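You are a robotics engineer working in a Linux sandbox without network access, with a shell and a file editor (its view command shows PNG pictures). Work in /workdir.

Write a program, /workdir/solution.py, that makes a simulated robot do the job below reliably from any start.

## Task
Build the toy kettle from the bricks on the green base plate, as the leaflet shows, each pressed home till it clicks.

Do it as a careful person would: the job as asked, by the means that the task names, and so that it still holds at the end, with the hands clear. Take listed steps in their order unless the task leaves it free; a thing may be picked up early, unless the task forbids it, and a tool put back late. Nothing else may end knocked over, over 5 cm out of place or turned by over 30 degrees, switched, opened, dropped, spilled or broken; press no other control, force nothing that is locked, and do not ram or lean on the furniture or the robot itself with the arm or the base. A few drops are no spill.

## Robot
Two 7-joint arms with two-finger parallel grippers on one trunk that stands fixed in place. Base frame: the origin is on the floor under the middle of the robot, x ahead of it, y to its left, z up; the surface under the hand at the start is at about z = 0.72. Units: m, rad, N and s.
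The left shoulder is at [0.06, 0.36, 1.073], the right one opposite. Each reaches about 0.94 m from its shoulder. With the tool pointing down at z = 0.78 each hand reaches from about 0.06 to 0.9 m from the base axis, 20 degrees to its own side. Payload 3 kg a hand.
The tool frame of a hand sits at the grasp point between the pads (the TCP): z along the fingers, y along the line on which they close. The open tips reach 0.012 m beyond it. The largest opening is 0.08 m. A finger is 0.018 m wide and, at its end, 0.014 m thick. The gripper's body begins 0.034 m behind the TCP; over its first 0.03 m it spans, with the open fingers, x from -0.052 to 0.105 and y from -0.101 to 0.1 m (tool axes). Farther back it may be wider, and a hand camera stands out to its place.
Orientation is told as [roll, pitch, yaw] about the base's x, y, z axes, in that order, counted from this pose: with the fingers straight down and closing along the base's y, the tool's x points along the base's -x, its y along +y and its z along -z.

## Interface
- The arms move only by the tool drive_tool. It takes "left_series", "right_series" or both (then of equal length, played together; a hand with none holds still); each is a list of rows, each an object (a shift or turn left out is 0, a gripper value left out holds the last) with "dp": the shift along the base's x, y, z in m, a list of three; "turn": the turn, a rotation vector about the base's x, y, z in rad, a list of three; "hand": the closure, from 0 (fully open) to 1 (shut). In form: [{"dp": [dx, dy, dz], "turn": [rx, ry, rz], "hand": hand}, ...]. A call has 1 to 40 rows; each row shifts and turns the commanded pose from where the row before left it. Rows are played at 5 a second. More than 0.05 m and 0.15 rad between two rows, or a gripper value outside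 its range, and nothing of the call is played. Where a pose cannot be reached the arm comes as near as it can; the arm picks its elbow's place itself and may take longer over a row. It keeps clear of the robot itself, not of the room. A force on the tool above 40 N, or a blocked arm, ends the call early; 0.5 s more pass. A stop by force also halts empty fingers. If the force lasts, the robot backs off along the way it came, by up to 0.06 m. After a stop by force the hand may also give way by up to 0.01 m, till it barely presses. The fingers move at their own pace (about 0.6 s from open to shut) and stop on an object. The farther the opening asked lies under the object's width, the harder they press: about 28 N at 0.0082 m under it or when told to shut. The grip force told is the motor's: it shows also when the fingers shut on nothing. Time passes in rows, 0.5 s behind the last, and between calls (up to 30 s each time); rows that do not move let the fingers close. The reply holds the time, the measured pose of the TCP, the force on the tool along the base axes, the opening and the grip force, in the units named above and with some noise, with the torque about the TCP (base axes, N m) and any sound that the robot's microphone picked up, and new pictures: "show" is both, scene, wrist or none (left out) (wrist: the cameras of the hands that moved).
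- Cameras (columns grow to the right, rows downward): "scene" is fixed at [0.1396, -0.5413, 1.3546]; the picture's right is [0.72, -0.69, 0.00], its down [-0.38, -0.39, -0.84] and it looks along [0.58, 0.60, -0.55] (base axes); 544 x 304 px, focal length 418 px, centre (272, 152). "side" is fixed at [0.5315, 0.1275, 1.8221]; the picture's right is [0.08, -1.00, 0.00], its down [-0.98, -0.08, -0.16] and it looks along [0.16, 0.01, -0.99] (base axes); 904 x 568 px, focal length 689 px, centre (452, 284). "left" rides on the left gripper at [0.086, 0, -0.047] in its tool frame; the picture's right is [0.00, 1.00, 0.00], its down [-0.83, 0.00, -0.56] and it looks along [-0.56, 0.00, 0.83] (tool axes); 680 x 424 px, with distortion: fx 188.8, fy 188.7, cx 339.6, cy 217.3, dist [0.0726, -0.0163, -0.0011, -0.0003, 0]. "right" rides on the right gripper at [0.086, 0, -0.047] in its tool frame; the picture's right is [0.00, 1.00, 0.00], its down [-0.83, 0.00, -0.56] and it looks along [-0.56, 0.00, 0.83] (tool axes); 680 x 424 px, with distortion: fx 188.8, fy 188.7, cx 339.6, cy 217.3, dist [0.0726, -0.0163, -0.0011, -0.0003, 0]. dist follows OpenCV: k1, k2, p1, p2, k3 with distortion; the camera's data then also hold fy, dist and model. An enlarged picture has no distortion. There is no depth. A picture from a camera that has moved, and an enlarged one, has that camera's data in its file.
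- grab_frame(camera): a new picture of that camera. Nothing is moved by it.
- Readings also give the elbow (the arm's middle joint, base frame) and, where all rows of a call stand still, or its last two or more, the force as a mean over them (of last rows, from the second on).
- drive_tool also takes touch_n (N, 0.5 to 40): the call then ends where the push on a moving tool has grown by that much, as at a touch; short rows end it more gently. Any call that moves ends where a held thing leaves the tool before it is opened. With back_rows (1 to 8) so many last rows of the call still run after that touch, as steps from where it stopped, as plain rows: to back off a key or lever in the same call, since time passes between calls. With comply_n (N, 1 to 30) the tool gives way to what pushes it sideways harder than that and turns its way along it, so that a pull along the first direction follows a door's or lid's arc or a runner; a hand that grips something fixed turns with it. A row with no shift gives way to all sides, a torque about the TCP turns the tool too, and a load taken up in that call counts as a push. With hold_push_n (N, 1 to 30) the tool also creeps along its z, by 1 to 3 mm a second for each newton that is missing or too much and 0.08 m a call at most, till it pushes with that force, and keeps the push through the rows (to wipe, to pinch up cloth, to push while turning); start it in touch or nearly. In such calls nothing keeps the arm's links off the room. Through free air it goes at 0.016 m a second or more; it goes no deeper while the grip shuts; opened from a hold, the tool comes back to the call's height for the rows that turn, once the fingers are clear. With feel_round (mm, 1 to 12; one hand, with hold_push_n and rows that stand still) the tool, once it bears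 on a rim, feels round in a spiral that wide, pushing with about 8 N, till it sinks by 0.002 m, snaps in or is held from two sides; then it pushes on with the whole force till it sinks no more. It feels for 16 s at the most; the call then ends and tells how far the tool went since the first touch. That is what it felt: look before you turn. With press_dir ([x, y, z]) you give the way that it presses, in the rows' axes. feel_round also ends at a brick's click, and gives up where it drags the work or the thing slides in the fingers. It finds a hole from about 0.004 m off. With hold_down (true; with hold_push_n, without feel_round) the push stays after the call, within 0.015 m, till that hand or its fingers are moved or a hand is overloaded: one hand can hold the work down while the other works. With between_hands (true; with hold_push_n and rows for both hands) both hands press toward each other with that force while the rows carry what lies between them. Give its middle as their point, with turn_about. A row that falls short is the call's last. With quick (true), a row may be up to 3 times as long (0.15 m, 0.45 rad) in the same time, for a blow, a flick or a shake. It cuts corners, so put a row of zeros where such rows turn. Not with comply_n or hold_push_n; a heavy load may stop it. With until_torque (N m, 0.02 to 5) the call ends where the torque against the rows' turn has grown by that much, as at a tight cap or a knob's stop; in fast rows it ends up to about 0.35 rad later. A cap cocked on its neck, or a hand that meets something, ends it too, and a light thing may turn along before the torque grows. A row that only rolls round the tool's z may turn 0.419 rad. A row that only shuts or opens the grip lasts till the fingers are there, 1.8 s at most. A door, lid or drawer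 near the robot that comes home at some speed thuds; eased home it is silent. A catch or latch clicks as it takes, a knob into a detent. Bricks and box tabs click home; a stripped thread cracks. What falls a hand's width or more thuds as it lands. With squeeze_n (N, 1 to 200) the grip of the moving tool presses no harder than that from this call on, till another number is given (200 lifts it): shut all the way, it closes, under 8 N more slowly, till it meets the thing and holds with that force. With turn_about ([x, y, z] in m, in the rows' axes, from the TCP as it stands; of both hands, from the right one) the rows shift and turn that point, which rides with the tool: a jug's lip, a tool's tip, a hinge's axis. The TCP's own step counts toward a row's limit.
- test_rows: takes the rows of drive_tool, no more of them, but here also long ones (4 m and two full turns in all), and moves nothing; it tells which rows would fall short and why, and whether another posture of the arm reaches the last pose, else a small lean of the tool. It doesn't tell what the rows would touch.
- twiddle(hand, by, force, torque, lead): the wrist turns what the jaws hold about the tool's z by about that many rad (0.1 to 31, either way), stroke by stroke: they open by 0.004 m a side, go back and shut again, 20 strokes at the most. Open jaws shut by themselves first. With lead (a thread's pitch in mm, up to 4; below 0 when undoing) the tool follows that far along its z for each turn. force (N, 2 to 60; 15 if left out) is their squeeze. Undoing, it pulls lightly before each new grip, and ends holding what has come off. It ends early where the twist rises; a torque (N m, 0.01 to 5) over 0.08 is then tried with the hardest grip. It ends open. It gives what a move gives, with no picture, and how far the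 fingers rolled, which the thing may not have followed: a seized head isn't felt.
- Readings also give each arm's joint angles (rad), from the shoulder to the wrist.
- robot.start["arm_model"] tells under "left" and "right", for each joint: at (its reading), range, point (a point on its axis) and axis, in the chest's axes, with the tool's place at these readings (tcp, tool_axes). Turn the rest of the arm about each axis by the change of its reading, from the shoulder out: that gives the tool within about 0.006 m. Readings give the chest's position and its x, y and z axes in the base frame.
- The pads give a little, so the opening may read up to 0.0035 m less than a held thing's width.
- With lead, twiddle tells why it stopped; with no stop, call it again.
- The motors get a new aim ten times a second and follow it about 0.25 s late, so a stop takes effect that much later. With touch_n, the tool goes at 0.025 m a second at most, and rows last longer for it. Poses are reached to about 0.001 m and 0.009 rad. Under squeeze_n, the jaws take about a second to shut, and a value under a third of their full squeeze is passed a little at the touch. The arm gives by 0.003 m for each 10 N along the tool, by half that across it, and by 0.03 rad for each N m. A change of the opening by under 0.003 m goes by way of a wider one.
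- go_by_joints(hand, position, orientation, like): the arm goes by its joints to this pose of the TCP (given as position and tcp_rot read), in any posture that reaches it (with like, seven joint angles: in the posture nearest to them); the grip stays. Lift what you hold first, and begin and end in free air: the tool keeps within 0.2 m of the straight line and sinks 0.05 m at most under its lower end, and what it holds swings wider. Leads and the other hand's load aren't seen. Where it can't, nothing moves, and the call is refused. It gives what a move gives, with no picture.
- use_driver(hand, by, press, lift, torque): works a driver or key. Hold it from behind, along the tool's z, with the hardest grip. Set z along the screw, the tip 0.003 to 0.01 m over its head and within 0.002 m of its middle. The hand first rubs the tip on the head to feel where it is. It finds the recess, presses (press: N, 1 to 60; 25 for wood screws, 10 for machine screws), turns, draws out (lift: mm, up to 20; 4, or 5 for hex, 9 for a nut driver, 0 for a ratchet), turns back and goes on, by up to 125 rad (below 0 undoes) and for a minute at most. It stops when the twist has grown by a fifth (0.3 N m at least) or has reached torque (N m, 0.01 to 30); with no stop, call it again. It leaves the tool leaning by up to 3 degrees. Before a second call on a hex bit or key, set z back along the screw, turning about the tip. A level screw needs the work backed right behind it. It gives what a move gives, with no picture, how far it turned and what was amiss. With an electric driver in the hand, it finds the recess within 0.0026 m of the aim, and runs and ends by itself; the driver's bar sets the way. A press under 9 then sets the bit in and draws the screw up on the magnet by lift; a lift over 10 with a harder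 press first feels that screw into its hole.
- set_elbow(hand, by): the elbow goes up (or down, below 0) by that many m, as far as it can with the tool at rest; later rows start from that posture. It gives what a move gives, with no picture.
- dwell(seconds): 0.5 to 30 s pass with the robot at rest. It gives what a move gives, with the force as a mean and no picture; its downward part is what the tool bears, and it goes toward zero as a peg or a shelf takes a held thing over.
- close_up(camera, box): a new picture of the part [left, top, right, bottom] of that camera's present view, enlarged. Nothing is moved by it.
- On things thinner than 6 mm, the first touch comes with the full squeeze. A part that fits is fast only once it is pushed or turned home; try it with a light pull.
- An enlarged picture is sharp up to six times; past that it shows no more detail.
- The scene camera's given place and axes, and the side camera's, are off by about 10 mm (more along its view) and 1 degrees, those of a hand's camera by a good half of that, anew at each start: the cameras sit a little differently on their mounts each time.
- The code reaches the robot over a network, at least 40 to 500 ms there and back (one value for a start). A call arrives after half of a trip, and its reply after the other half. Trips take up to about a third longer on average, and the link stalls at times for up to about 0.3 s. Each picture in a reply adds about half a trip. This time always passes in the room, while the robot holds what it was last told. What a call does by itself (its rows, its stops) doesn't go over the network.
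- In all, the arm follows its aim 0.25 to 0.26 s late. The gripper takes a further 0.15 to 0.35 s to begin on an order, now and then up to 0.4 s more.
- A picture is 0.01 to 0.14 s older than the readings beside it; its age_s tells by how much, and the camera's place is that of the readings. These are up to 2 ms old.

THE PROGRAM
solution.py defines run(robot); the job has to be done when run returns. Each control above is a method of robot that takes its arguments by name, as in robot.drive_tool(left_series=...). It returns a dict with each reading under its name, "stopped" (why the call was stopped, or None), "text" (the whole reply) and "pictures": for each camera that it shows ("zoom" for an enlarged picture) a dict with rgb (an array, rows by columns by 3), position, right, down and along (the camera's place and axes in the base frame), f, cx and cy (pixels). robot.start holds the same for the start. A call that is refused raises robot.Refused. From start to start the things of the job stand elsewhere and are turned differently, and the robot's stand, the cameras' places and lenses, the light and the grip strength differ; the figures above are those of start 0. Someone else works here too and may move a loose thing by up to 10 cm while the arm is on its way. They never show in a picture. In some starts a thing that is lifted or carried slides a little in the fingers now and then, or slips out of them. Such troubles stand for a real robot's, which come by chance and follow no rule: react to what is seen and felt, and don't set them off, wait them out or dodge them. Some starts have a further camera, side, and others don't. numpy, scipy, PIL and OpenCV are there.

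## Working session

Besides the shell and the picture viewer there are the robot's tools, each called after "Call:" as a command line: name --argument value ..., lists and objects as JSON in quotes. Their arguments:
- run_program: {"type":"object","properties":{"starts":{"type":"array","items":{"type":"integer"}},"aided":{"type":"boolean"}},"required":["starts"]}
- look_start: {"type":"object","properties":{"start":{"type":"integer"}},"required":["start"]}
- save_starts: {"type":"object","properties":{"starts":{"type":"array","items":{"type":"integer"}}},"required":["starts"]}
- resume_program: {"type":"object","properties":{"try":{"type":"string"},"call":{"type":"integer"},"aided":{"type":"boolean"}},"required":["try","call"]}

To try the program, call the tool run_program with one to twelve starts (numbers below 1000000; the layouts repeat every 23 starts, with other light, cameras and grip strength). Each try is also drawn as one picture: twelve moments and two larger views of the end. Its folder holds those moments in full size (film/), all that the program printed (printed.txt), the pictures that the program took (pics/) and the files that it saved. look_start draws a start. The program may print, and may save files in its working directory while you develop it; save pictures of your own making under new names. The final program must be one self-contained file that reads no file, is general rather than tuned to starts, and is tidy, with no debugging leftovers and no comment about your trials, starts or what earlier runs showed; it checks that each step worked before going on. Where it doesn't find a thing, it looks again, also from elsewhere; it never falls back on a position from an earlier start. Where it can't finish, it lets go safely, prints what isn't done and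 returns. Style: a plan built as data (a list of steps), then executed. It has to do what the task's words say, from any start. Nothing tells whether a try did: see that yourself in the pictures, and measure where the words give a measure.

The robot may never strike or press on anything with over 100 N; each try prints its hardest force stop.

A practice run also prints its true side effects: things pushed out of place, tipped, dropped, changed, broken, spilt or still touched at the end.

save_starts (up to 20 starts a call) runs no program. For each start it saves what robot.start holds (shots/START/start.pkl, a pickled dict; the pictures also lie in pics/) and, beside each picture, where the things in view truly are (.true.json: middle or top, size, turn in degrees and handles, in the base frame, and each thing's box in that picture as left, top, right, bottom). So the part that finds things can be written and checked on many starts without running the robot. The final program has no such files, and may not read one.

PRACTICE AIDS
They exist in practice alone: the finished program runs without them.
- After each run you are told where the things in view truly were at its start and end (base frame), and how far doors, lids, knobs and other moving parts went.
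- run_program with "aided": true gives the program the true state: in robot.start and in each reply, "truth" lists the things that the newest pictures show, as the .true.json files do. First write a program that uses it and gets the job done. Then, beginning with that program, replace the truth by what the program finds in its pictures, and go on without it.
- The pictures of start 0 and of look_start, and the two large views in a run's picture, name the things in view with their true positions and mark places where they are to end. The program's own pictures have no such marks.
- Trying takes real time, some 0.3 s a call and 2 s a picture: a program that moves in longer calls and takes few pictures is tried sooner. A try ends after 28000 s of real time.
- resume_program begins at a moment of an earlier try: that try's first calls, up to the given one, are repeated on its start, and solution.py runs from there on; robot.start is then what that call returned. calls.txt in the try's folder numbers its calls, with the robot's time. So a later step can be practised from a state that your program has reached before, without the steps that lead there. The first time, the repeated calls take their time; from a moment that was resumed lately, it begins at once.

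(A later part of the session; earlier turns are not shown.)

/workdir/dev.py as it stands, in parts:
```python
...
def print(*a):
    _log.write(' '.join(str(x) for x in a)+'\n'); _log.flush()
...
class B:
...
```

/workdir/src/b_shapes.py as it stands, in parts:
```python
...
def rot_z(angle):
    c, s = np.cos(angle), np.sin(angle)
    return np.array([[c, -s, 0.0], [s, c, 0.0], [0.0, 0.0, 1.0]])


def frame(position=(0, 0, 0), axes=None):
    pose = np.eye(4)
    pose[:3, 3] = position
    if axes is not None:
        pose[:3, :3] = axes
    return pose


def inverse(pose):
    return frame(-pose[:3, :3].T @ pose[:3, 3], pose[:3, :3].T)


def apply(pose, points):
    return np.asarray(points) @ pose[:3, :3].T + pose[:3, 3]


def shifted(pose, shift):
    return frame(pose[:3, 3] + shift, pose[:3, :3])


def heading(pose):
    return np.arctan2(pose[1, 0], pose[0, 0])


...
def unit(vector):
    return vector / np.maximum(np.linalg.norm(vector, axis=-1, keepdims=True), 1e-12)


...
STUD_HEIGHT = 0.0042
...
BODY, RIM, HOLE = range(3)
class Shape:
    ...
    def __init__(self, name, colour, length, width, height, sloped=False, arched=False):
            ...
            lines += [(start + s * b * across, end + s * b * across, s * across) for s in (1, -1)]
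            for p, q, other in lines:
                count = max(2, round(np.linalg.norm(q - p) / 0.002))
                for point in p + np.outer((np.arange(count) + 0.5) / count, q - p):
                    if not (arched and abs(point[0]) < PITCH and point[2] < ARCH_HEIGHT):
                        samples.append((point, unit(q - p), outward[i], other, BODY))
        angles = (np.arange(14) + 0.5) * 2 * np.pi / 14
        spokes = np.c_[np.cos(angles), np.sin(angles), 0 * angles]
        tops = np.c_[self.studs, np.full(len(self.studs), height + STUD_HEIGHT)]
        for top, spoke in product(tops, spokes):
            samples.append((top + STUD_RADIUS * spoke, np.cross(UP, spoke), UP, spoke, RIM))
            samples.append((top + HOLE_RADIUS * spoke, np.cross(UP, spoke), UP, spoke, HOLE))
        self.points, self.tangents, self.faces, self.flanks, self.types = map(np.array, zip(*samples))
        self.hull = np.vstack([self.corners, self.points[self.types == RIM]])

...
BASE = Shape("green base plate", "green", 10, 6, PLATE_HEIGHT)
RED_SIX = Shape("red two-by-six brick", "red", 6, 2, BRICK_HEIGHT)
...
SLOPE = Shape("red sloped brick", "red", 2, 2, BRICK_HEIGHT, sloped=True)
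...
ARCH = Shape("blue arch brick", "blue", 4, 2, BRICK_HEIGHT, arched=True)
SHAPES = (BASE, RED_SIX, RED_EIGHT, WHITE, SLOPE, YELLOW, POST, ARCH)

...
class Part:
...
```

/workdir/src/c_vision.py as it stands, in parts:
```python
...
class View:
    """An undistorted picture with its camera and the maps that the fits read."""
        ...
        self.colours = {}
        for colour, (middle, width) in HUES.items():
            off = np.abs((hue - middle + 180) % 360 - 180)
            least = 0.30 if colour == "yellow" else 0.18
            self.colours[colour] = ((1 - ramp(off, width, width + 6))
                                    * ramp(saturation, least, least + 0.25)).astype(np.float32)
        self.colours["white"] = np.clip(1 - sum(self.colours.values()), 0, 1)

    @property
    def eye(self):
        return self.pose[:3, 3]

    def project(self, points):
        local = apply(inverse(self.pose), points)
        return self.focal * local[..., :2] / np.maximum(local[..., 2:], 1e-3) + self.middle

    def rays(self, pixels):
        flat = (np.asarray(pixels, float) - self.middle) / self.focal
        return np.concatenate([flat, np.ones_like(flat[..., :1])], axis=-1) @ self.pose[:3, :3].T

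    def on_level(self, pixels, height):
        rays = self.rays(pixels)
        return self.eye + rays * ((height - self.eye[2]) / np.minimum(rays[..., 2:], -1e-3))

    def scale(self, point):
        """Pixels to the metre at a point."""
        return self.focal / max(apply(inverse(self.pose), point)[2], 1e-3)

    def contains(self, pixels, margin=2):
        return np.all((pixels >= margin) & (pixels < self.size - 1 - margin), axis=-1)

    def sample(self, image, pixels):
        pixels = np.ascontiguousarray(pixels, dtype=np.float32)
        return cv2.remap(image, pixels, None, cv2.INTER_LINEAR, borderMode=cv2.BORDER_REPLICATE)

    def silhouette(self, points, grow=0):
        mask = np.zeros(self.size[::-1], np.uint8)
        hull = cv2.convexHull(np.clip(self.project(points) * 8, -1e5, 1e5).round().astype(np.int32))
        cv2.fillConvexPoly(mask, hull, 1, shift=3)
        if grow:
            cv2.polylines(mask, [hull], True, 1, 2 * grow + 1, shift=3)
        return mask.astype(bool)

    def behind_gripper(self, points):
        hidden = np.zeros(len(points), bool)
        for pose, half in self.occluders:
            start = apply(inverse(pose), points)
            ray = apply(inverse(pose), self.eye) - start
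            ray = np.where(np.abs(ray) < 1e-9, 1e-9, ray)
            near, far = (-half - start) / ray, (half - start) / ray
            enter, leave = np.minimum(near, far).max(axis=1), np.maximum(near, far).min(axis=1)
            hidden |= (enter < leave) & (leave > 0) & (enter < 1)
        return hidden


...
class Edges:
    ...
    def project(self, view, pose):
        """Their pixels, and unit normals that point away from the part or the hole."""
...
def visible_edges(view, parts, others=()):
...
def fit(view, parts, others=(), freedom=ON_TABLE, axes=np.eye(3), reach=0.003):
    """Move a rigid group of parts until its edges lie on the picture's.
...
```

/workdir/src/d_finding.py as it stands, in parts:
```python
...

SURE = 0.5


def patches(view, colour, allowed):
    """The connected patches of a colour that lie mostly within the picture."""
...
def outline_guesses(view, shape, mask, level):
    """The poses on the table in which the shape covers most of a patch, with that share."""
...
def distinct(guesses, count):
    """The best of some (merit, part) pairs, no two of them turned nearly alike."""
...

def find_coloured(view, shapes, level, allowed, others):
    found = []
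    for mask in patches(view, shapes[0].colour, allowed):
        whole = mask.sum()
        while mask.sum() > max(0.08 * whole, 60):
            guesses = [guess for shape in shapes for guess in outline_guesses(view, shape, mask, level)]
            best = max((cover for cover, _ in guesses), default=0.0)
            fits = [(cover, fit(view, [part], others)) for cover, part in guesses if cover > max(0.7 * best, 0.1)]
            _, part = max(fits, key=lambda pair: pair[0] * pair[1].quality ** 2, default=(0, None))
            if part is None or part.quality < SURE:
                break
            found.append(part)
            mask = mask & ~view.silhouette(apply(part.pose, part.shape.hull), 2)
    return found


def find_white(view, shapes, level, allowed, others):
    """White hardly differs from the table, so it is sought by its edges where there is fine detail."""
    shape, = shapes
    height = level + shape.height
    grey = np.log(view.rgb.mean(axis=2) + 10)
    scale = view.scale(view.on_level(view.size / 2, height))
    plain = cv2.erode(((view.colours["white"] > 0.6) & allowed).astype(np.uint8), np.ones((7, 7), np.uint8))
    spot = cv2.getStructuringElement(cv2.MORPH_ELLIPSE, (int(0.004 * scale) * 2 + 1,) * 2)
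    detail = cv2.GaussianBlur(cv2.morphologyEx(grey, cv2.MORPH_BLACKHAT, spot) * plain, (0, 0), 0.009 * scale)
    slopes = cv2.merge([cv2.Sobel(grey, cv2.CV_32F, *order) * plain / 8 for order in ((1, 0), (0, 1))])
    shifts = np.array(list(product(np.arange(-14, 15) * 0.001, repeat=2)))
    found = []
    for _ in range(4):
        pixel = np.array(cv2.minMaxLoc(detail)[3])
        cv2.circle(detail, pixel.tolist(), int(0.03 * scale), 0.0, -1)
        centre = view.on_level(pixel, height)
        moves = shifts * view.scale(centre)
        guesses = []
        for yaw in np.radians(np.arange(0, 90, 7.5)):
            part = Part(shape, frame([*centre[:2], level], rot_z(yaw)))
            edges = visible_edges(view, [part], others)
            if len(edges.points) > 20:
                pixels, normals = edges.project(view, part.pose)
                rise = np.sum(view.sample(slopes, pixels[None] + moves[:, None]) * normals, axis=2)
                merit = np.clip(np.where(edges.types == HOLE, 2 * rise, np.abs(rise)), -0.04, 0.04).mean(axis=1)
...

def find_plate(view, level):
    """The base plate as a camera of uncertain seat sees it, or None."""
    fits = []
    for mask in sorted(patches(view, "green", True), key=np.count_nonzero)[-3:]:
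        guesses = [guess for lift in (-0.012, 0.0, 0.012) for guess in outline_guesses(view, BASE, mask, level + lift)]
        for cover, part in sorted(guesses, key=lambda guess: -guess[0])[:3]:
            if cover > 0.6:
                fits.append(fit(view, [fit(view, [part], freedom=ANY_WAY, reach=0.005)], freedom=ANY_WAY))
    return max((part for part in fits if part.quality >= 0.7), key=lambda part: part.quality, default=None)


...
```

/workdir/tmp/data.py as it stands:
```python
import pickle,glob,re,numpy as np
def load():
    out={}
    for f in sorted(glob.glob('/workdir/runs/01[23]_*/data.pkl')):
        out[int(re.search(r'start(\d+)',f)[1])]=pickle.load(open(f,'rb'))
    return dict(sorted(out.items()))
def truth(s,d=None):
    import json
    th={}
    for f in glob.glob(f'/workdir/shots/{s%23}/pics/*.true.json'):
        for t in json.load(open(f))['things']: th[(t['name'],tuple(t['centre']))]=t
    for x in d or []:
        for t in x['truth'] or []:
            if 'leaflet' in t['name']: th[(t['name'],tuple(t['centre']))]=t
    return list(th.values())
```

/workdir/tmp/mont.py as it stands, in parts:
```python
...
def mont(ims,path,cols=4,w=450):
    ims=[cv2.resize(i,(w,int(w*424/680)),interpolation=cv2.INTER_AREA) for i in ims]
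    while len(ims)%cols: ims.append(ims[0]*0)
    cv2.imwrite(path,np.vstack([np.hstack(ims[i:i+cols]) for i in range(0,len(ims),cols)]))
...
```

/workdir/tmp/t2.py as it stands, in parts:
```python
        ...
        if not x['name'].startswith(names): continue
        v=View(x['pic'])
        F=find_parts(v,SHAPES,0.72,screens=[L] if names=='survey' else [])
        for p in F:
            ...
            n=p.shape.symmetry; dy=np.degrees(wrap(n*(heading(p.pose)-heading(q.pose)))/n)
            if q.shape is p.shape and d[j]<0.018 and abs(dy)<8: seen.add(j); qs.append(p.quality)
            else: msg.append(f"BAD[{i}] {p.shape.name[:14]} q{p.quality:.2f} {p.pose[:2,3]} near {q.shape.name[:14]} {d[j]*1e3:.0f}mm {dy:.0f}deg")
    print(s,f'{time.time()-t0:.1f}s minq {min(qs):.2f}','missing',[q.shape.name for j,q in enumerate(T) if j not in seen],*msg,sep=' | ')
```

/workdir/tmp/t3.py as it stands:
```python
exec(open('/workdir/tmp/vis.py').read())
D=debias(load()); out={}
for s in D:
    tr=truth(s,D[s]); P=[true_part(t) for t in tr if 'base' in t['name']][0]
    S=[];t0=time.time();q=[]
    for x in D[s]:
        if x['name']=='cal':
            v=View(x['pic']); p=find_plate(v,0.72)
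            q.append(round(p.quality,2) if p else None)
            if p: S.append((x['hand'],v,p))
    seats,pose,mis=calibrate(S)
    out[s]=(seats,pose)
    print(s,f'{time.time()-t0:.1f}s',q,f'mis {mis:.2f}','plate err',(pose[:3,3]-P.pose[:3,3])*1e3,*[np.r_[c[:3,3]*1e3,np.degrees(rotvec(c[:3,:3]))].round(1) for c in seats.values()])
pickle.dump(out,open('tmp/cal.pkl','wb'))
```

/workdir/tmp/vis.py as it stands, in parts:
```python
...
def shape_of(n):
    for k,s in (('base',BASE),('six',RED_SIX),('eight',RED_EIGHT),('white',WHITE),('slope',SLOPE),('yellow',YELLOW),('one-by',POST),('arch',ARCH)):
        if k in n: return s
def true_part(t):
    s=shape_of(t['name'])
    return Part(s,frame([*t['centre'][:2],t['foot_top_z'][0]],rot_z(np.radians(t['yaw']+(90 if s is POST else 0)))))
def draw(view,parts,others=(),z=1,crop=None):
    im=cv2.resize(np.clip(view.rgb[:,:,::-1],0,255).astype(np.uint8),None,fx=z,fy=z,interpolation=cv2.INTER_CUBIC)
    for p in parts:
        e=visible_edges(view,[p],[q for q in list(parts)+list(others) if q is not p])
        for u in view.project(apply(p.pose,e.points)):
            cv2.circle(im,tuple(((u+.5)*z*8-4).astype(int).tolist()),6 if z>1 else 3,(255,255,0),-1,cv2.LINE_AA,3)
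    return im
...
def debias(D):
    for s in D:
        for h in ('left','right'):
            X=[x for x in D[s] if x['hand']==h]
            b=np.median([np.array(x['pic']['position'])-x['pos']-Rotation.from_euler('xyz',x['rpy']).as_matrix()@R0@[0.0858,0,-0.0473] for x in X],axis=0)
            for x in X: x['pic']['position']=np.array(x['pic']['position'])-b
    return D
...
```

View /workdir/tmp/g.png

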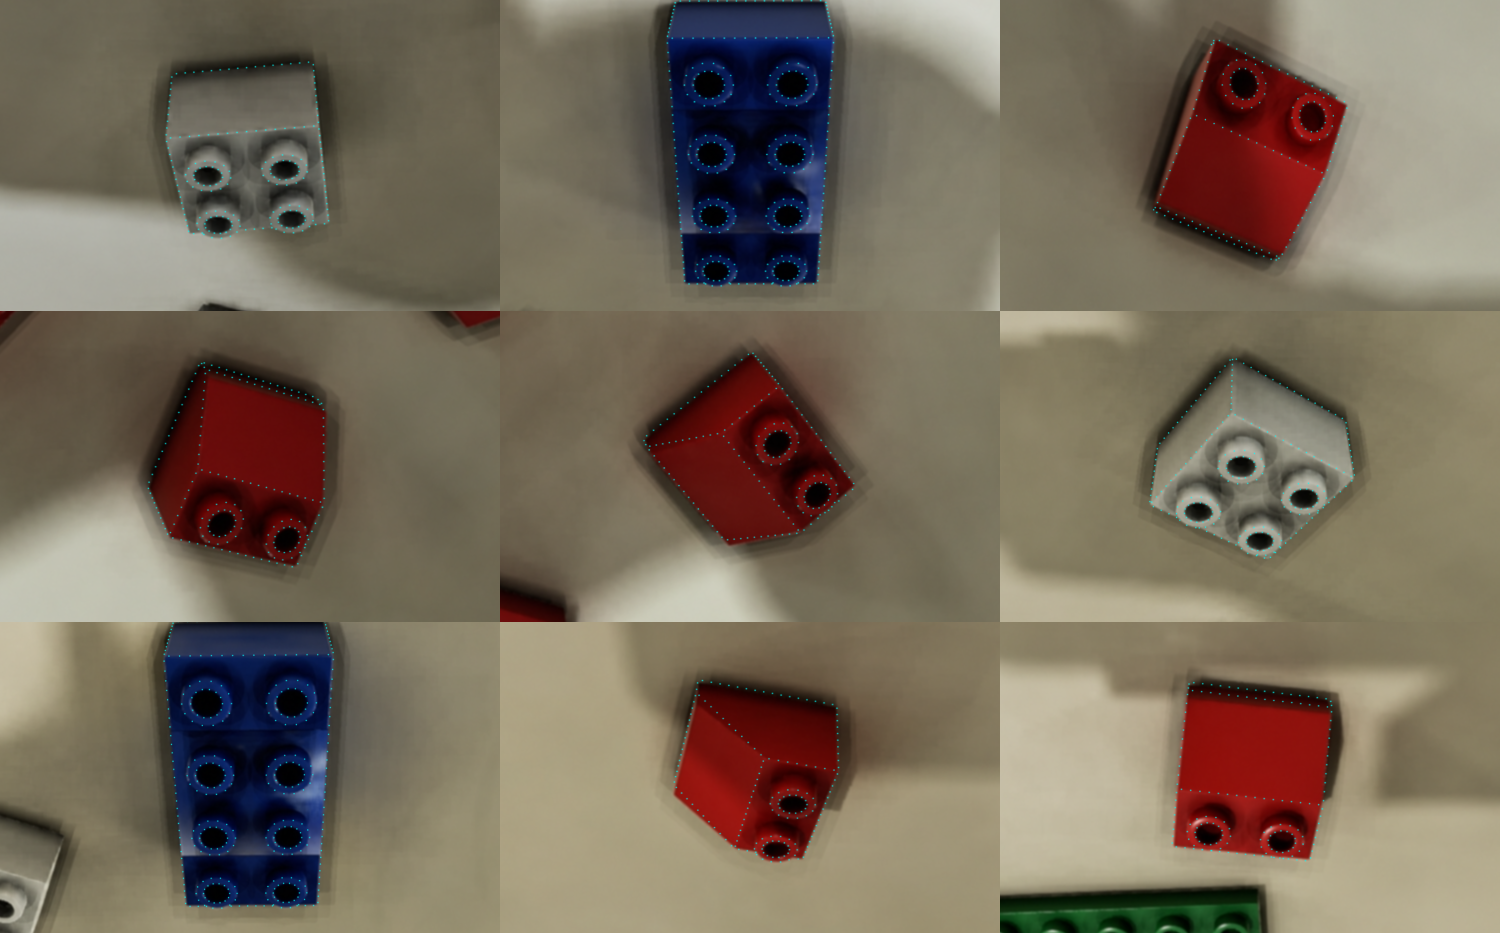

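```bash
cd /workdir && sed -i 's/^SIDE_PLAY = .*/SIDE_PLAY = 0.0002/; s/^HOLE_RADIUS = .*/HOLE_RADIUS = 0.00293/; s/^STUD_RADIUS = .*/STUD_RADIUS = 0.00467/' src/b_shapes.py
for t in 0.0026 0.0034 0.004 0.005; do sed -i "s/^TOE_HEIGHT = .*/TOE_HEIGHT = $t/" src/b_shapes.py; echo $t; python tmp/t4.py | grep -E '^red sloped|^blue one' ; done
sed -i "s/^TOE_HEIGHT = .*/TOE_HEIGHT = 0.0034/" src/b_shapes.py
python tmp/t3.py >/dev/null
sed -i "s/v=View(x\['pic'\])/v=View(x['pic'],C[s][0][x['hand']])/; s/^names=/C=pickle.load(open('tmp\/cal.pkl','rb')); names=/; s/d\[j\]<0.018 and abs(dy)<8/d[j]<0.006 and abs(dy)<6/" tmp/t2.py; python tmp/t2.py survey
```

```text
0.0026
red sloped bri 45 mean [ 0.16 -0.25 -0.02 -0.2   0.73 -0.26  0.74] sd [0.58 0.47 0.03 0.55 0.05 0.7  0.04] minq 0.59
blue one-by-tw 30 mean [ 0.2  -0.17 -0.04 -0.15  0.91 -0.72  0.9 ] sd [0.45 0.44 0.02 0.35 0.03 0.43 0.03] minq 0.85
0.0034
red sloped bri 45 mean [ 0.17 -0.24 -0.02 -0.2   0.74 -0.25  0.75] sd [0.57 0.47 0.03 0.54 0.05 0.67 0.04] minq 0.56
blue one-by-tw 30 mean [ 0.2  -0.17 -0.04 -0.15  0.91 -0.72  0.9 ] sd [0.45 0.44 0.02 0.35 0.03 0.43 0.03] minq 0.85
0.004
red sloped bri 45 mean [ 0.17 -0.24 -0.01 -0.18  0.74 -0.26  0.75] sd [0.57 0.47 0.03 0.54 0.05 0.67 0.04] minq 0.59
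blue one-by-tw 30 mean [ 0.2  -0.17 -0.04 -0.15  0.91 -0.72  0.9 ] sd [0.45 0.44 0.02 0.35 0.03 0.43 0.03] minq 0.85
0.005
red sloped bri 45 mean [ 0.19 -0.24 -0.01 -0.13  0.75 -0.2   0.76] sd [0.56 0.47 0.03 0.53 0.04 0.65 0.04] minq 0.6
blue one-by-tw 30 mean [ 0.2  -0.17 -0.04 -0.15  0.91 -0.72  0.9 ] sd [0.45 0.44 0.02 0.35 0.03 0.43 0.03] minq 0.85
0 | 1.8s minq 0.52 | missing | []
1 | 1.9s minq 0.61 | missing | []
2 | 1.7s minq 0.61 | missing | []
3 | 1.9s minq 0.59 | missing | []
4 | 2.0s minq 0.66 | missing | []
5 | 1.7s minq 0.61 | missing | ['white two-by-two brick']
6 | 1.8s minq 0.65 | missing | []
8 | 1.6s minq 0.53 | missing | []
11 | 1.8s minq 0.52 | missing | []
12 | 1.8s minq 0.60 | missing | []
13 | 1.8s minq 0.52 | missing | ['white two-by-two brick'] | BAD[3] white two-by-t q0.59 [ 0.99 -0.32] near red two-by-six 156mm -1deg
15 | 2.0s minq 0.60 | missing | ['white two-by-two brick'] | BAD[1] white two-by-t q0.52 [ 0.86 -0.03] near white two-by-t 9mm 1deg
19 | 1.8s minq 0.66 | missing | ['white two-by-two brick'] | BAD[1] white two-by-t q0.57 [ 0.87 -0.11] near white two-by-t 5mm 28deg | BAD[3] white two-by-t q0.61 [ 0.86 -0.53] near red two-by-six 263mm -18deg
20 | 1.7s minq 0.54 | missing | []
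22 | 1.7s minq 0.55 | missing | []
```

```bash
cd /workdir && sed -i "s/^TOE_HEIGHT = .*/TOE_HEIGHT = 0.004/" src/b_shapes.py && cat > tmp/t1.py <<'E'
exec(open('/workdir/tmp/vis.py').read())
D=debias(load()); C=pickle.load(open('tmp/cal.pkl','rb'))
ims=[]
for s in (5,13,15,19):
    x=[x for x in D[s] if x['name']=='survey'][1]
    ims.append(x['pic']['rgb'][:,:,::-1])
n=0
for s in D:
    T=[true_part(t) for t in truth(s,D[s]) if 'leaflet' not in t['name'] and shape_of(t['name'])]
    for x in D[s]:
        if 'slope' not in x['name']: continue
        v=View(x['pic'],C[s][0][x['hand']])
        q=min((t for t in T if t.shape is SLOPE),key=lambda t:np.linalg.norm(v.project(t.centre)-v.size/2))
        f=fit(v,[q]); e=unit(apply(inverse(f.pose),v.eye))
        if n<2 and e[0]>0.3 and abs(e[1])>0.3:
            n+=1; v.rgb=255*(v.rgb/255)**0.55
            c=v.project(f.centre).astype(int); im=draw(v,[f],z=3); r=int(v.scale(f.centre)*0.027*3)
            ims.append(cv2.getRectSubPix(im,(int(r*2*1.6),r*2),(float(c[0]*3),float(c[1]*3))))
mont(ims,'tmp/g.png',2,680)
E
python tmp/t1.py
```

```text
(no output)
```

View /workdir/tmp/g.png

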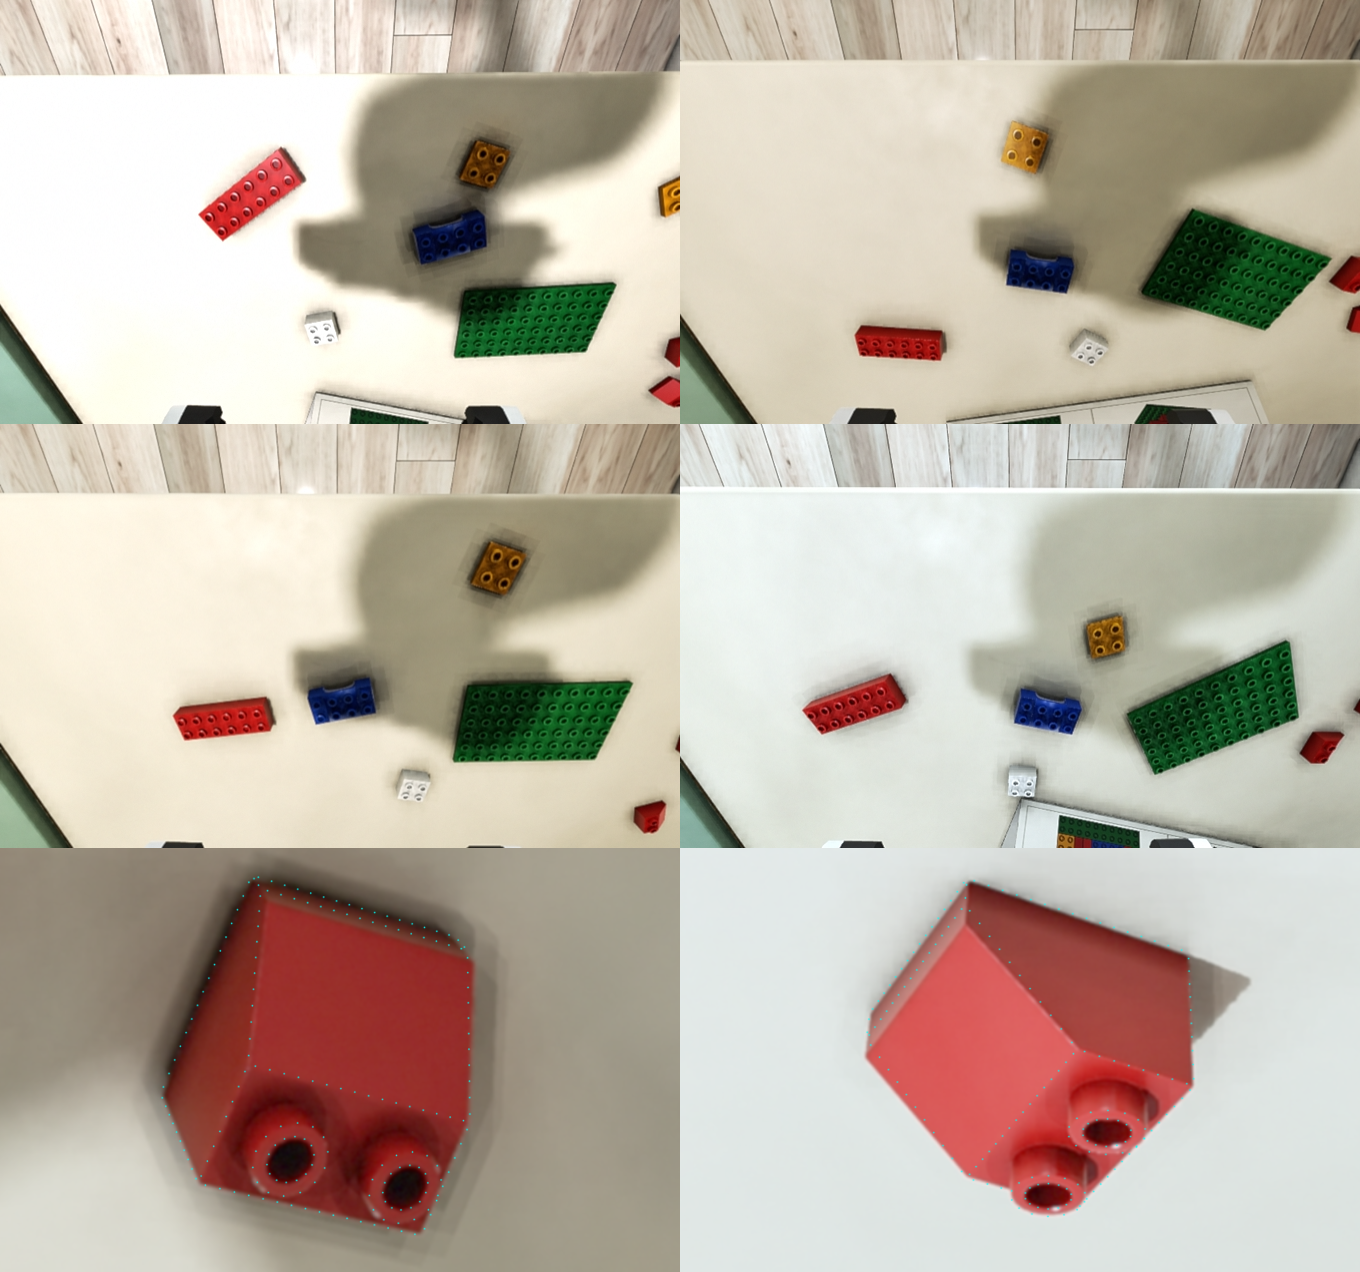

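```bash
cd /workdir && for t in 0.0058 0.0064 0.007; do sed -i "s/^TOE_HEIGHT = .*/TOE_HEIGHT = $t/" src/b_shapes.py; echo $t; python tmp/t4.py | grep -E '^red sloped' ; done
sed -i "s/^TOE_HEIGHT = .*/TOE_HEIGHT = 0.0064/" src/b_shapes.py;  python tmp/t2.py near | cut -c1-420
```

```text
0.0058
red sloped bri 45 mean [ 0.16 -0.26 -0.02 -0.12  0.78 -0.33  0.8 ] sd [0.55 0.47 0.03 0.52 0.04 0.68 0.05] minq 0.62
0.0064
red sloped bri 45 mean [ 0.15 -0.26 -0.03 -0.12  0.84 -0.55  0.84] sd [0.56 0.47 0.03 0.5  0.05 0.59 0.04] minq 0.66
0.007
red sloped bri 45 mean [ 0.1  -0.24 -0.04 -0.14  0.84 -0.72  0.84] sd [0.55 0.46 0.03 0.48 0.05 0.43 0.05] minq 0.67
0 | 6.8s minq 0.64 | missing | ['green base plate'] | BAD[7] white two-by-t q0.55 [ 0.71 -0.14] near blue arch bric 85mm -43deg
1 | 6.8s minq 0.79 | missing | ['green base plate'] | BAD[16] white two-by-t q0.66 [0.84 0.25] near red sloped bri 32mm -34deg
2 | 5.8s minq 0.79 | missing | ['green base plate'] | BAD[10] white two-by-t q0.58 [ 0.66 -0.07] near yellow two-by- 38mm 21deg | BAD[16] white two-by-t q0.72 [0.6  0.19] near yellow two-by- 65mm 11deg | BAD[19] white two-by-t q0.54 [0.94 0.33] near red sloped bri 7mm 1deg | BAD[20] white two-by-t q0.62 [0.77 0.37] near red two-by-eig 58mm 0deg
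3 | 6.0s minq 0.62 | missing | ['green base plate'] | BAD[7] white two-by-t q0.64 [ 0.51 -0.17] near yellow two-by- 192mm 15deg | BAD[19] white two-by-t q0.62 [0.95 0.39] near red sloped bri 76mm 11deg
4 | 7.8s minq 0.82 | missing | ['green base plate'] | BAD[16] white two-by-t q0.61 [0.6  0.28] near yellow two-by- 102mm 0deg | BAD[22] white two-by-t q0.79 [0.77 0.31] near blue one-by-tw 8mm -0deg
5 | 7.1s minq 0.74 | missing | ['green base plate'] | BAD[7] white two-by-t q0.53 [ 0.57 -0.11] near yellow two-by- 139mm 16deg | BAD[9] white two-by-t q0.53 [0.56 0.06] near yellow two-by- 100mm 30deg | BAD[16] white two-by-t q0.75 [0.67 0.19] near yellow two-by- 3mm 1deg
6 | 7.4s minq 0.78 | missing | ['green base plate', 'yellow two-by-two plate']
8 | 6.1s minq 0.63 | missing | ['green base plate'] | BAD[19] white two-by-t q0.52 [0.92 0.48] near red sloped bri 85mm 31deg
11 | 6.5s minq 0.67 | missing | ['green base plate'] | BAD[10] white two-by-t q0.90 [ 0.74 -0.14] near yellow two-by- 49mm -24deg
12 | 6.5s minq 0.82 | missing | ['green base plate']
13 | 5.7s minq 0.73 | missing | ['green base plate'] | BAD[7] white two-by-t q0.75 [ 1.02 -0.21] near red two-by-six 177mm 18deg | BAD[17] white two-by-t q0.61 [0.94 0.24] near red sloped bri 115mm 31deg | BAD[20] white two-by-t q0.78 [0.55 0.33] near blue one-by-tw 71mm -2deg
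15 | 6.9s minq 0.73 | missing | ['green base plate', 'red two-by-eight brick'] | BAD[16] white two-by-t q0.54 [0.67 0.21] near yellow two-by- 81mm 18deg
19 | 7.4s minq 0.57 | missing | ['green base plate'] | BAD[7] white two-by-t q0.61 [ 0.88 -0.12] near white two-by-t 16mm -12deg | BAD[16] white two-by-t q0.62 [0.88 0.18] near red sloped bri 78mm 9deg
20 | 8.5s minq 0.83 | missing | ['green base plate'] | BAD[16] red sloped bri q0.66 [0.94 0.3 ] near red sloped bri 1mm 89deg
22 | 7.4s minq 0.81 | missing | ['green base plate'] | BAD[9] white two-by-t q0.61 [ 0.78 -0.09] near blue arch bric 33mm -4deg | BAD[10] white two-by-t q0.75 [ 0.73 -0.14] near yellow two-by- 32mm -37deg | BAD[16] white two-by-t q0.59 [0.88 0.24] near red sloped bri 42mm -1deg
```

```bash
cd /workdir && sed -i "s/^TOE_HEIGHT = .*/TOE_HEIGHT = 0.0067/" src/b_shapes.py && cat > tmp/t1.py <<'E'
exec(open('/workdir/tmp/vis.py').read())
D=debias(load()); C=pickle.load(open('tmp/cal.pkl','rb'))
ims=[]
for s in (19,3,12):
    for x in D[s]:
        if x['name']=='leaf': ims.append(x['pic']['rgb'][:,:,::-1])
mont(ims,'tmp/g.png',2,600)
E
python tmp/t1.py
```

```text
(no output)
```

View /workdir/tmp/g.png

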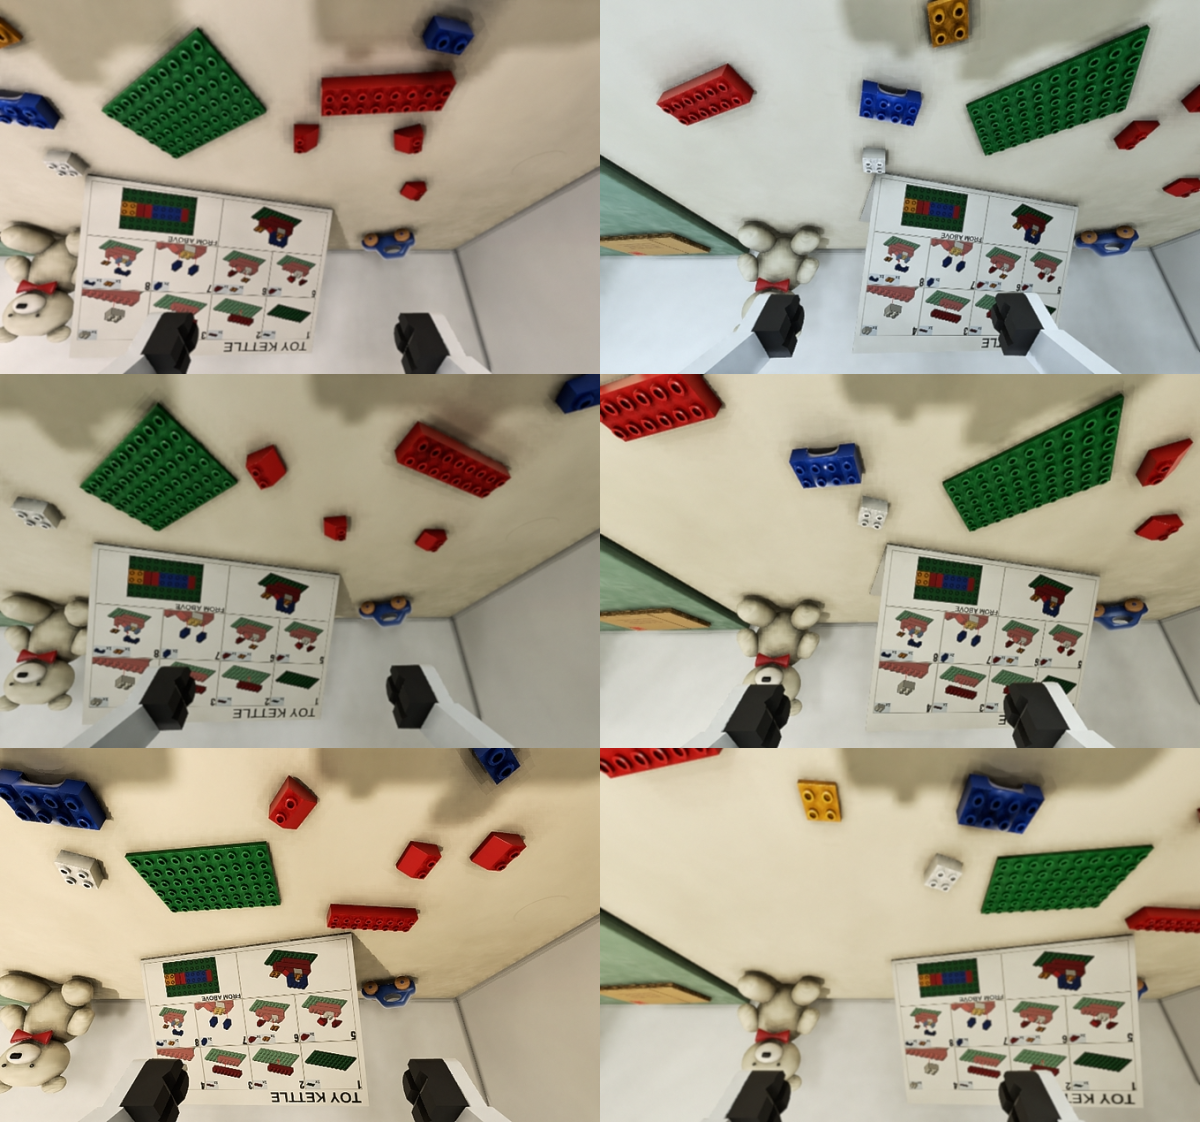

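```bash
cd /workdir && cat > tmp/t5.py <<'E'
exec(open('/workdir/tmp/vis.py').read())
from scipy.optimize import minimize
D=debias(load()); C=pickle.load(open('tmp/cal.pkl','rb'))
ims=[]
for s in D:
    t=[t for t in truth(s,D[s]) if 'leaflet' in t['name']][0]
    V=[View(x['pic'],C[s][0][x['hand']]) for x in D[s] if x['name']=='leaf']
    P=frame([*t['centre'][:2],0.72],rot_z(np.radians(t['yaw'])))
    u,v=np.meshgrid(np.arange(-.25,.25,.002),np.arange(0.3,-.02,-.002))
    def rect(p):
        d,yaw,lean=p
        X=np.stack([u,-.0965+d+u*yaw+v*np.sin(lean),v*np.cos(lean)],2)
        return [w.sample(w.rgb,w.project(apply(P,X))) for w in V],[np.stack([w.sample(w.colours[c],w.project(apply(P,X))) for c in('green','red','blue')],2) for w in V]
    def cost(p):
        _,(a,b)=rect(p); m=(np.abs(u)<.2)&(v>0.01)
        return -(a*b)[m].sum()
    r=minimize(cost,[0,0,0.44],method='Nelder-Mead',options=dict(initial_simplex=[[0,0,.44],[.01,0,.44],[0,.03,.44],[0,0,.36]],xatol=1e-4,fatol=0.1))
    (A,B),(a,b)=rect(r.x); g=(np.minimum(a,b)[...,0]>0.5)&(v<0.1)&(v>0.01)
    print(s,r.x[0]*1e3,np.degrees(r.x[1:]),np.percentile(u[g],[2,98])*1e3,np.percentile(v[g],[2,98])*1e3)
    if s in(0,19): ims+=[np.clip(A[:,:,::-1],0,255).astype(np.uint8),np.clip(B[:,:,::-1],0,255).astype(np.uint8)]
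mont(ims,'tmp/g.png',2,500)
E
python tmp/t5.py
```

```text
0 -2.884423107517242 [-0.32 30.45] [-126.  154.] [20. 80.]
1 -4.0662116956827505 [ 0.31 30.81] [-128.48  152.  ] [24. 84.]
2 -3.9741495959616624 [ 0.09 30.41] [-132.  154.] [20. 82.]
3 -3.165074598061391 [ 0.04 30.04] [-128.  152.] [22. 82.]
4 -2.6577195015793578 [ 0.42 30.08] [-132.  154.] [20. 84.]
5 -3.0791701164982146 [-0.33 30.18] [-130.  152.] [22. 82.]
6 -3.0471907689893887 [-0.02 30.14] [-130.  154.] [22. 82.]
8 -4.796316894286956 [-0.27 31.42] [-126.  152.] [22. 80.]
11 -7.285748109054664 [ 0.6  30.58] [-132.  150.] [24. 84.]
12 -5.4895447830577515 [-0.55 31.05] [-129.24  152.  ] [22. 82.]
13 -3.4123895043310406 [ 0.5  29.87] [-132.  152.] [20. 82.]
15 -6.970031936414266 [ 0.14 32.02] [-123.32  152.  ] [22. 82.]
19 -4.949436524797737 [-0.18 30.57] [-130.  152.] [22. 84.]
20 -3.0253674041719694 [-0.67 30.37] [-132.  152.] [22. 82.]
22 -2.2182975243912244 [-0.31 30.34] [-132.  152.] [20. 82.]
```

View /workdir/tmp/g.png

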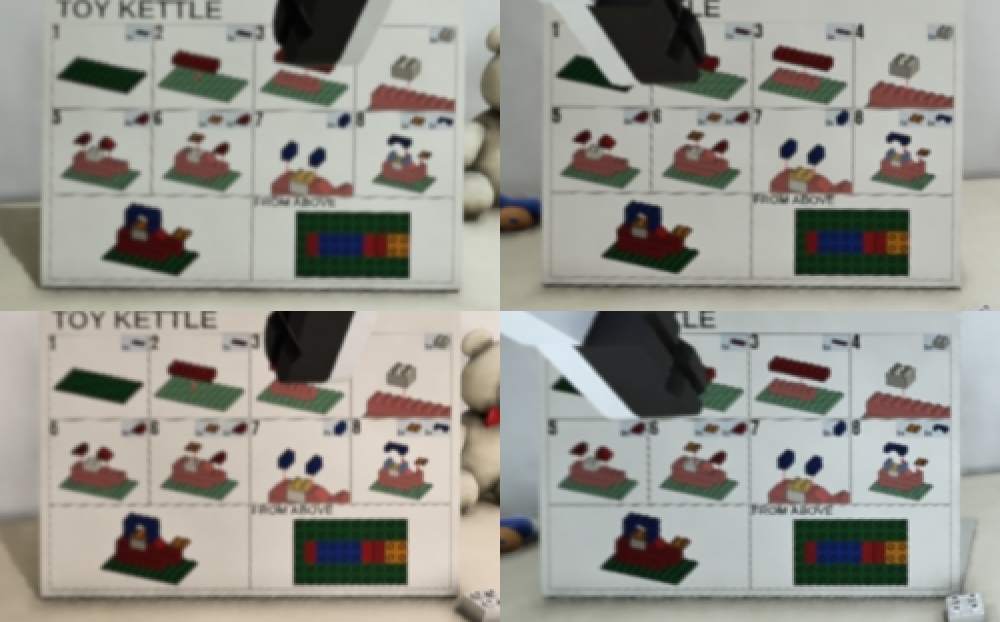

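```bash
cd /workdir && python - <<'E'
s=open('src/d_finding.py').read()
a=s.index('def find_coloured'); b=s.index('def find_plate')
s=s[:a]+'''def find_coloured(view, shapes, level, allowed, others):
    for mask in patches(view, shapes[0].colour, allowed):
        whole = mask.sum()
        while mask.sum() > max(0.08 * whole, 60):
            guesses = [guess for shape in shapes for guess in outline_guesses(view, shape, mask, level)]
            best = max((cover for cover, _ in guesses), default=0.0)
            fits = [(cover, fit(view, [part], others)) for cover, part in guesses if cover > max(0.7 * best, 0.1)]
            _, part = max(fits, key=lambda pair: pair[0] * pair[1].quality ** 2, default=(0, None))
            if part is None or part.quality < LIKELY:
                break
            yield part
            mask = mask & ~view.silhouette(part.hull, 2)


def find_white(view, shapes, level, allowed, others):
    """White hardly differs from the table, so it is sought by its edges around small dark spots."""
    shape, = shapes
    height = level + shape.height
    grey = np.log(view.rgb.mean(axis=2) + 10)
    scale = view.scale(view.on_level(view.size / 2, height))
    plain = cv2.erode(((view.colours["white"] > 0.6) & allowed).astype(np.uint8), np.ones((7, 7), np.uint8))
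    spot = np.ones((int(0.004 * scale) * 2 + 1,) * 2, np.uint8)
    dark = np.minimum(cv2.morphologyEx(grey, cv2.MORPH_BLACKHAT, spot), 0.6)
    dark = cv2.morphologyEx(dark, cv2.MORPH_OPEN, np.ones((int(0.0007 * scale) * 2 + 1,) * 2, np.uint8))
    detail = cv2.GaussianBlur(dark * plain, (0, 0), 0.009 * scale)
    slopes = cv2.merge([cv2.Sobel(grey, cv2.CV_32F, *order) * plain / 8 for order in ((1, 0), (0, 1))])
    shifts = np.array(list(product(np.arange(-14, 15) * 0.001, repeat=2)))
    for _ in range(5):
        pixel = np.array(cv2.minMaxLoc(detail)[3])
        centre = view.on_level(pixel, height)
        cv2.circle(detail, pixel.tolist(), int(0.03 * view.scale(centre)), 0.0, -1)
        moves = shifts * view.scale(centre)
        guesses = []
        for yaw in np.radians(np.arange(0, 90, 7.5)):
            part = Part(shape, frame([*centre[:2], level], rot_z(yaw)))
            edges = visible_edges(view, [part], others)
            if len(edges.points) > 100:
                pixels, normals = edges.project(view, part.pose)
                rise = np.sum(view.sample(slopes, pixels[None] + moves[:, None]) * normals, axis=2)
                merit = np.clip(np.where(edges.types == HOLE, 2 * rise, np.abs(rise)), -0.04, 0.04).mean(axis=1)
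                moved = view.on_level(pixel + moves[merit.argmax()], height)
                guesses.append((merit.max(), replace(part, pose=shifted(part.pose, moved - centre))))
        for _, part in distinct(guesses, 2):
            part = fit(view, [part], others, reach=0.002)
            holes = view.project(apply(part.pose, shape.tops))[None]
            if np.sort(view.sample(dark, holes)[0])[1] > 0.05 and view.share(part) > 0.6:
                yield part


def find_parts(view, level, others=(), screens=(), least=SURE):
    """The loose parts that stand on the table in full view. Others and screens are known things."""
    allowed = np.ones(view.size[::-1], bool)
    for points in (*screens, *(other.hull for other in others)):
        if apply(inverse(view.pose), points)[:, 2].max() > 0:
            allowed &= ~view.silhouette(points)
    candidates = []
    for colour in sorted({shape.colour for shape in LOOSE_SHAPES}):
        finder = find_white if colour == "white" else find_coloured
        candidates += finder(view, [shape for shape in LOOSE_SHAPES if shape.colour == colour], level, allowed, others)
    found = []
    for part in sorted(candidates, key=lambda part: -part.quality):
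        if part.quality >= least and view.shows(part, 0.9) and not any(part.overlaps(other) for other in found):
            found.append(part)
    return found


'''+s[b:]
s=s.replace("SURE = 0.5\n","LIKELY, SURE = 0.35, 0.55\n")
s+='''LEAFLET_WIDTH, LEAFLET_LENGTH, LEAFLET_DEPTH = 0.42, 0.305, 0.195
LEAFLET_RISE = np.array([0.0, np.sin(np.radians(30)), np.cos(np.radians(30))])
PRINT_MIDDLE, PRINT_WIDTH = 0.011, 0.282


def find_leaflet(first, second, level, plate):
    """The pose of the leaflet's lower edge: the plane on which two views of its prints agree."""
    inks = ("green", "red", "blue")
    strengths = np.stack([first.colours[ink] for ink in inks]) * ~first.silhouette(plate.hull, 3)
    ink, rows, columns = (index[::7] for index in np.nonzero(strengths > 0.5))
    if len(ink) < 100:
        return None
    rays = first.rays(np.c_[columns, rows])
    seen = cv2.merge([cv2.GaussianBlur(second.colours[name], (0, 0), 1.5) for name in inks])

    def agreement(distance, yaw):
        pose = frame([distance, 0, level], rot_z(yaw - np.pi / 2))
        normal = pose[:3, :3] @ np.cross([1, 0, 0], LEAFLET_RISE)
        depth = (pose[:3, 3] - first.eye) @ normal / (rays @ normal)
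        points = first.eye + rays * depth[:, None]
        pixels = second.project(points)
        match = second.sample(seen, pixels[None])[0, np.arange(len(ink)), ink] * second.contains(pixels)
        local = apply(inverse(pose), points)
        return match * (depth > 0) * (local[:, 2] > 0.012) * (local[:, 2] < 0.25), local, pose

    best = plate.pose[0, 3] + 0.25, 0.0
    for stride, count in ((0.008, 24), (0.002, 5)):
        steps = np.arange(-count, count + 1) * stride
        trials = product(best[0] + steps, best[1] + 3 * steps)
        best = max(trials, key=lambda trial: agreement(*trial)[0].sum())
    match, local, pose = agreement(*best)
    lowest = local[(match > 0.5) & (ink == 0) & (local[:, 2] < 0.085), 0]
    if len(lowest) < 30:
        return None
    left, right = np.percentile(lowest, [2, 98])
    return pose @ frame([(left + right) / 2 - PRINT_MIDDLE, 0, 0]) if abs(right - left - PRINT_WIDTH) < 0.03 else None


'''
open('src/d_finding.py','w').write(s)
s=open('src/b_shapes.py').read()
s=s.replace("tops = np.c_[self.studs, np.full(len(self.studs), height + STUD_HEIGHT)]\n        for top, spoke in product(tops, spokes):","self.tops = np.c_[self.studs, np.full(len(self.studs), height + STUD_HEIGHT)]\n        for top, spoke in product(self.tops, spokes):")
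s=s.replace("SHAPES = (BASE, RED_SIX,","LOOSE_SHAPES = (RED_SIX,")
s=s.replace('''    @property
    def upright(self):
        return self.pose[2, 2] > 0.98
''','''    @property
    def hull(self):
        return apply(self.pose, self.shape.hull)

    def overlaps(self, other):
        """Whether the middle of either lies within the other."""
        return any(np.all(np.abs(apply(inverse(a.pose), b.centre) - a.shape.box.mean(axis=0))
                          < np.ptp(a.shape.box, axis=0) / 2 + 0.004) for a, b in ((self, other), (other, self)))
''')
open('src/b_shapes.py','w').write(s+'\n')
s=open('src/c_vision.py').read()
s=s.replace('''    def behind_gripper(self, points):''','''    def share(self, part):
        """How much of a part's outline is filled with its colour."""
        mask = self.silhouette(part.hull)
        return self.colours[part.shape.colour][mask].sum() / max(mask.sum(), 1)

    def shows(self, part, share=1.0):
        points = apply(part.pose, part.shape.points[::3])
        return np.mean(self.contains(self.project(points)) & ~self.behind_gripper(points)) >= share

    def behind_gripper(self, points):''')
open('src/c_vision.py','w').write(s)
E
sed -i "s/find_parts(v,SHAPES,0.72,screens=\[L\] if names=='survey' else \[\])/find_parts(v,0.72,[t for t in T if t.shape is BASE],[L],LIKELY if names=='survey' else SURE)/; s/if j not in seen/if j not in seen and q.shape is not BASE/" tmp/t2.py
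python tmp/t2.py survey | cut -c1-300; python tmp/t2.py near | cut -c1-300
cat > tmp/t5.py <<'E'
exec(open('/workdir/tmp/vis.py').read())
D=debias(load()); C=pickle.load(open('tmp/cal.pkl','rb'))
for s in D:
    t=[t for t in truth(s,D[s]) if 'leaflet' in t['name']][0]
    P=frame([*t['centre'][:2],0.72],rot_z(np.radians(t['yaw'])))@frame([0,-.0965,0])
    o=[]
    for cal in (0,1):
        V=[View(x['pic'],C[s][0][x['hand']] if cal else np.eye(4)) for x in D[s] if x['name']=='leaf']
        t0=time.time(); L=find_leaflet(*V,0.72,Part(BASE,C[s][1]))
        o.append(None if L is None else np.r_[(inverse(P)@L)[:2,3]*1e3,np.degrees(heading(inverse(P)@L))].round(1))
    e=[]
    for x in D[s]:
        if x['name']!='survey': continue
        v=View(x['pic'],C[s][0][x['hand']]); xs=np.arange(.53,.62,.001); y0=x['pos'][1]
        for ys in (np.arange(y0-.15,y0-.05,.002),np.arange(y0+.05,y0+.15,.002)):
            X=np.stack([*np.meshgrid(xs,ys),np.full((len(ys),len(xs)),.72)],2); im=v.sample(v.rgb,v.project(X))
            g=np.linalg.norm(np.diff(im,axis=1),axis=2); e.append(round(xs[np.median(g,0).argmax()],3))
    print(s,f'{time.time()-t0:.1f}',*o,*e)
E
python tmp/t5.py
```

```text
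0 | 1.8s minq 0.52 | missing | []
1 | 1.9s minq 0.64 | missing | []
2 | 1.6s minq 0.61 | missing | []
3 | 1.9s minq 0.59 | missing | []
4 | 1.8s minq 0.68 | missing | []
5 | 1.5s minq 0.65 | missing | ['white two-by-two brick']
6 | 1.7s minq 0.65 | missing | []
8 | 1.4s minq 0.52 | missing | []
11 | 1.6s minq 0.54 | missing | []
12 | 1.7s minq 0.68 | missing | ['white two-by-two brick'] | BAD[1] white two-by-t q0.43 [ 0.79 -0.02] near white two-by-t 8mm -1deg
13 | 1.4s minq 0.52 | missing | [] | BAD[1] white two-by-t q0.52 [ 0.85 -0.04] near white two-by-t 8mm 0deg
15 | 1.9s minq 0.65 | missing | ['white two-by-two brick'] | BAD[1] white two-by-t q0.52 [ 0.86 -0.03] near white two-by-t 8mm 1deg
19 | 1.7s minq 0.66 | missing | ['white two-by-two brick']
20 | 1.6s minq 0.54 | missing | []
22 | 1.5s minq 0.55 | missing | []
0 | 6.1s minq 0.66 | missing | []
1 | 6.3s minq 0.79 | missing | []
2 | 5.5s minq 0.78 | missing | []
3 | 5.8s minq 0.62 | missing | []
4 | 7.2s minq 0.82 | missing | []
5 | 7.0s minq 0.78 | missing | []
6 | 6.7s minq 0.79 | missing | ['yellow two-by-two plate']
8 | 6.4s minq 0.59 | missing | []
11 | 6.4s minq 0.72 | missing | []
12 | 6.0s minq 0.82 | missing | []
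13 | 5.6s minq 0.73 | missing | []
15 | 6.3s minq 0.73 | missing | ['red two-by-eight brick'] | BAD[16] red sloped bri q0.75 [0.77 0.42] near red two-by-eig 48mm 0deg | BAD[16] red sloped bri q0.55 [0.79 0.28] near red sloped bri 15mm 179deg
19 | 7.2s minq 0.60 | missing | ['white two-by-two brick']
20 | 7.9s minq 0.83 | missing | []
22 | 7.9s minq 0.80 | missing | []
0 0.7 [ 4.  -1.1 -1.3] [ 2.6 -2.6 -1.7] 0.579 0.58 0.578 0.583
1 0.7 None [ 0.5 -3.1 -0.1] 0.58 0.579 0.58 0.579
2 0.7 None [-1.  -3.3 -0.5] 0.579 0.579 0.579 0.582
3 0.7 [ 4.3 -6.3 -3.6] [ 5.  -3.7 -0.8] 0.579 0.579 0.58 0.58
4 0.8 None [-1.1 -3.2 -0.3] 0.58 0.58 0.58 0.579
5 0.9 None [ 3.8 -2.2 -1.5] 0.581 0.58 0.58 0.58
6 0.8 [ 7.2 -1.  -1.1] [ 5.4 -2.1  0.3] 0.579 0.58 0.58 0.58
8 0.7 None [ 1.6 -2.8 -0.4] 0.579 0.58 0.578 0.579
11 0.7 None [-4.9 -5.7 -0.2] 0.579 0.58 0.579 0.58
12 0.8 [ -2.9 -13.5  -2.3] [-3.7 -3.  -1.7] 0.578 0.579 0.579 0.579
13 0.7 None [-4.8 -4.7  0.4] 0.579 0.58 0.579 0.582
15 0.6 [-2.6  4.3 -1.6] [ 0.7 -4.7 -2.3] 0.578 0.579 0.579 0.582
19 0.7 None [ 8.  -3.1 -2.2] 0.58 0.579 0.58 0.58
20 0.8 None [ 2.  -1.4 -1.5] 0.58 0.58 0.579 0.579
22 0.6 [  1.6 -16.6   1.3] [ 0.6 -1.8 -2.2] 0.58 0.58 0.58 0.582
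```

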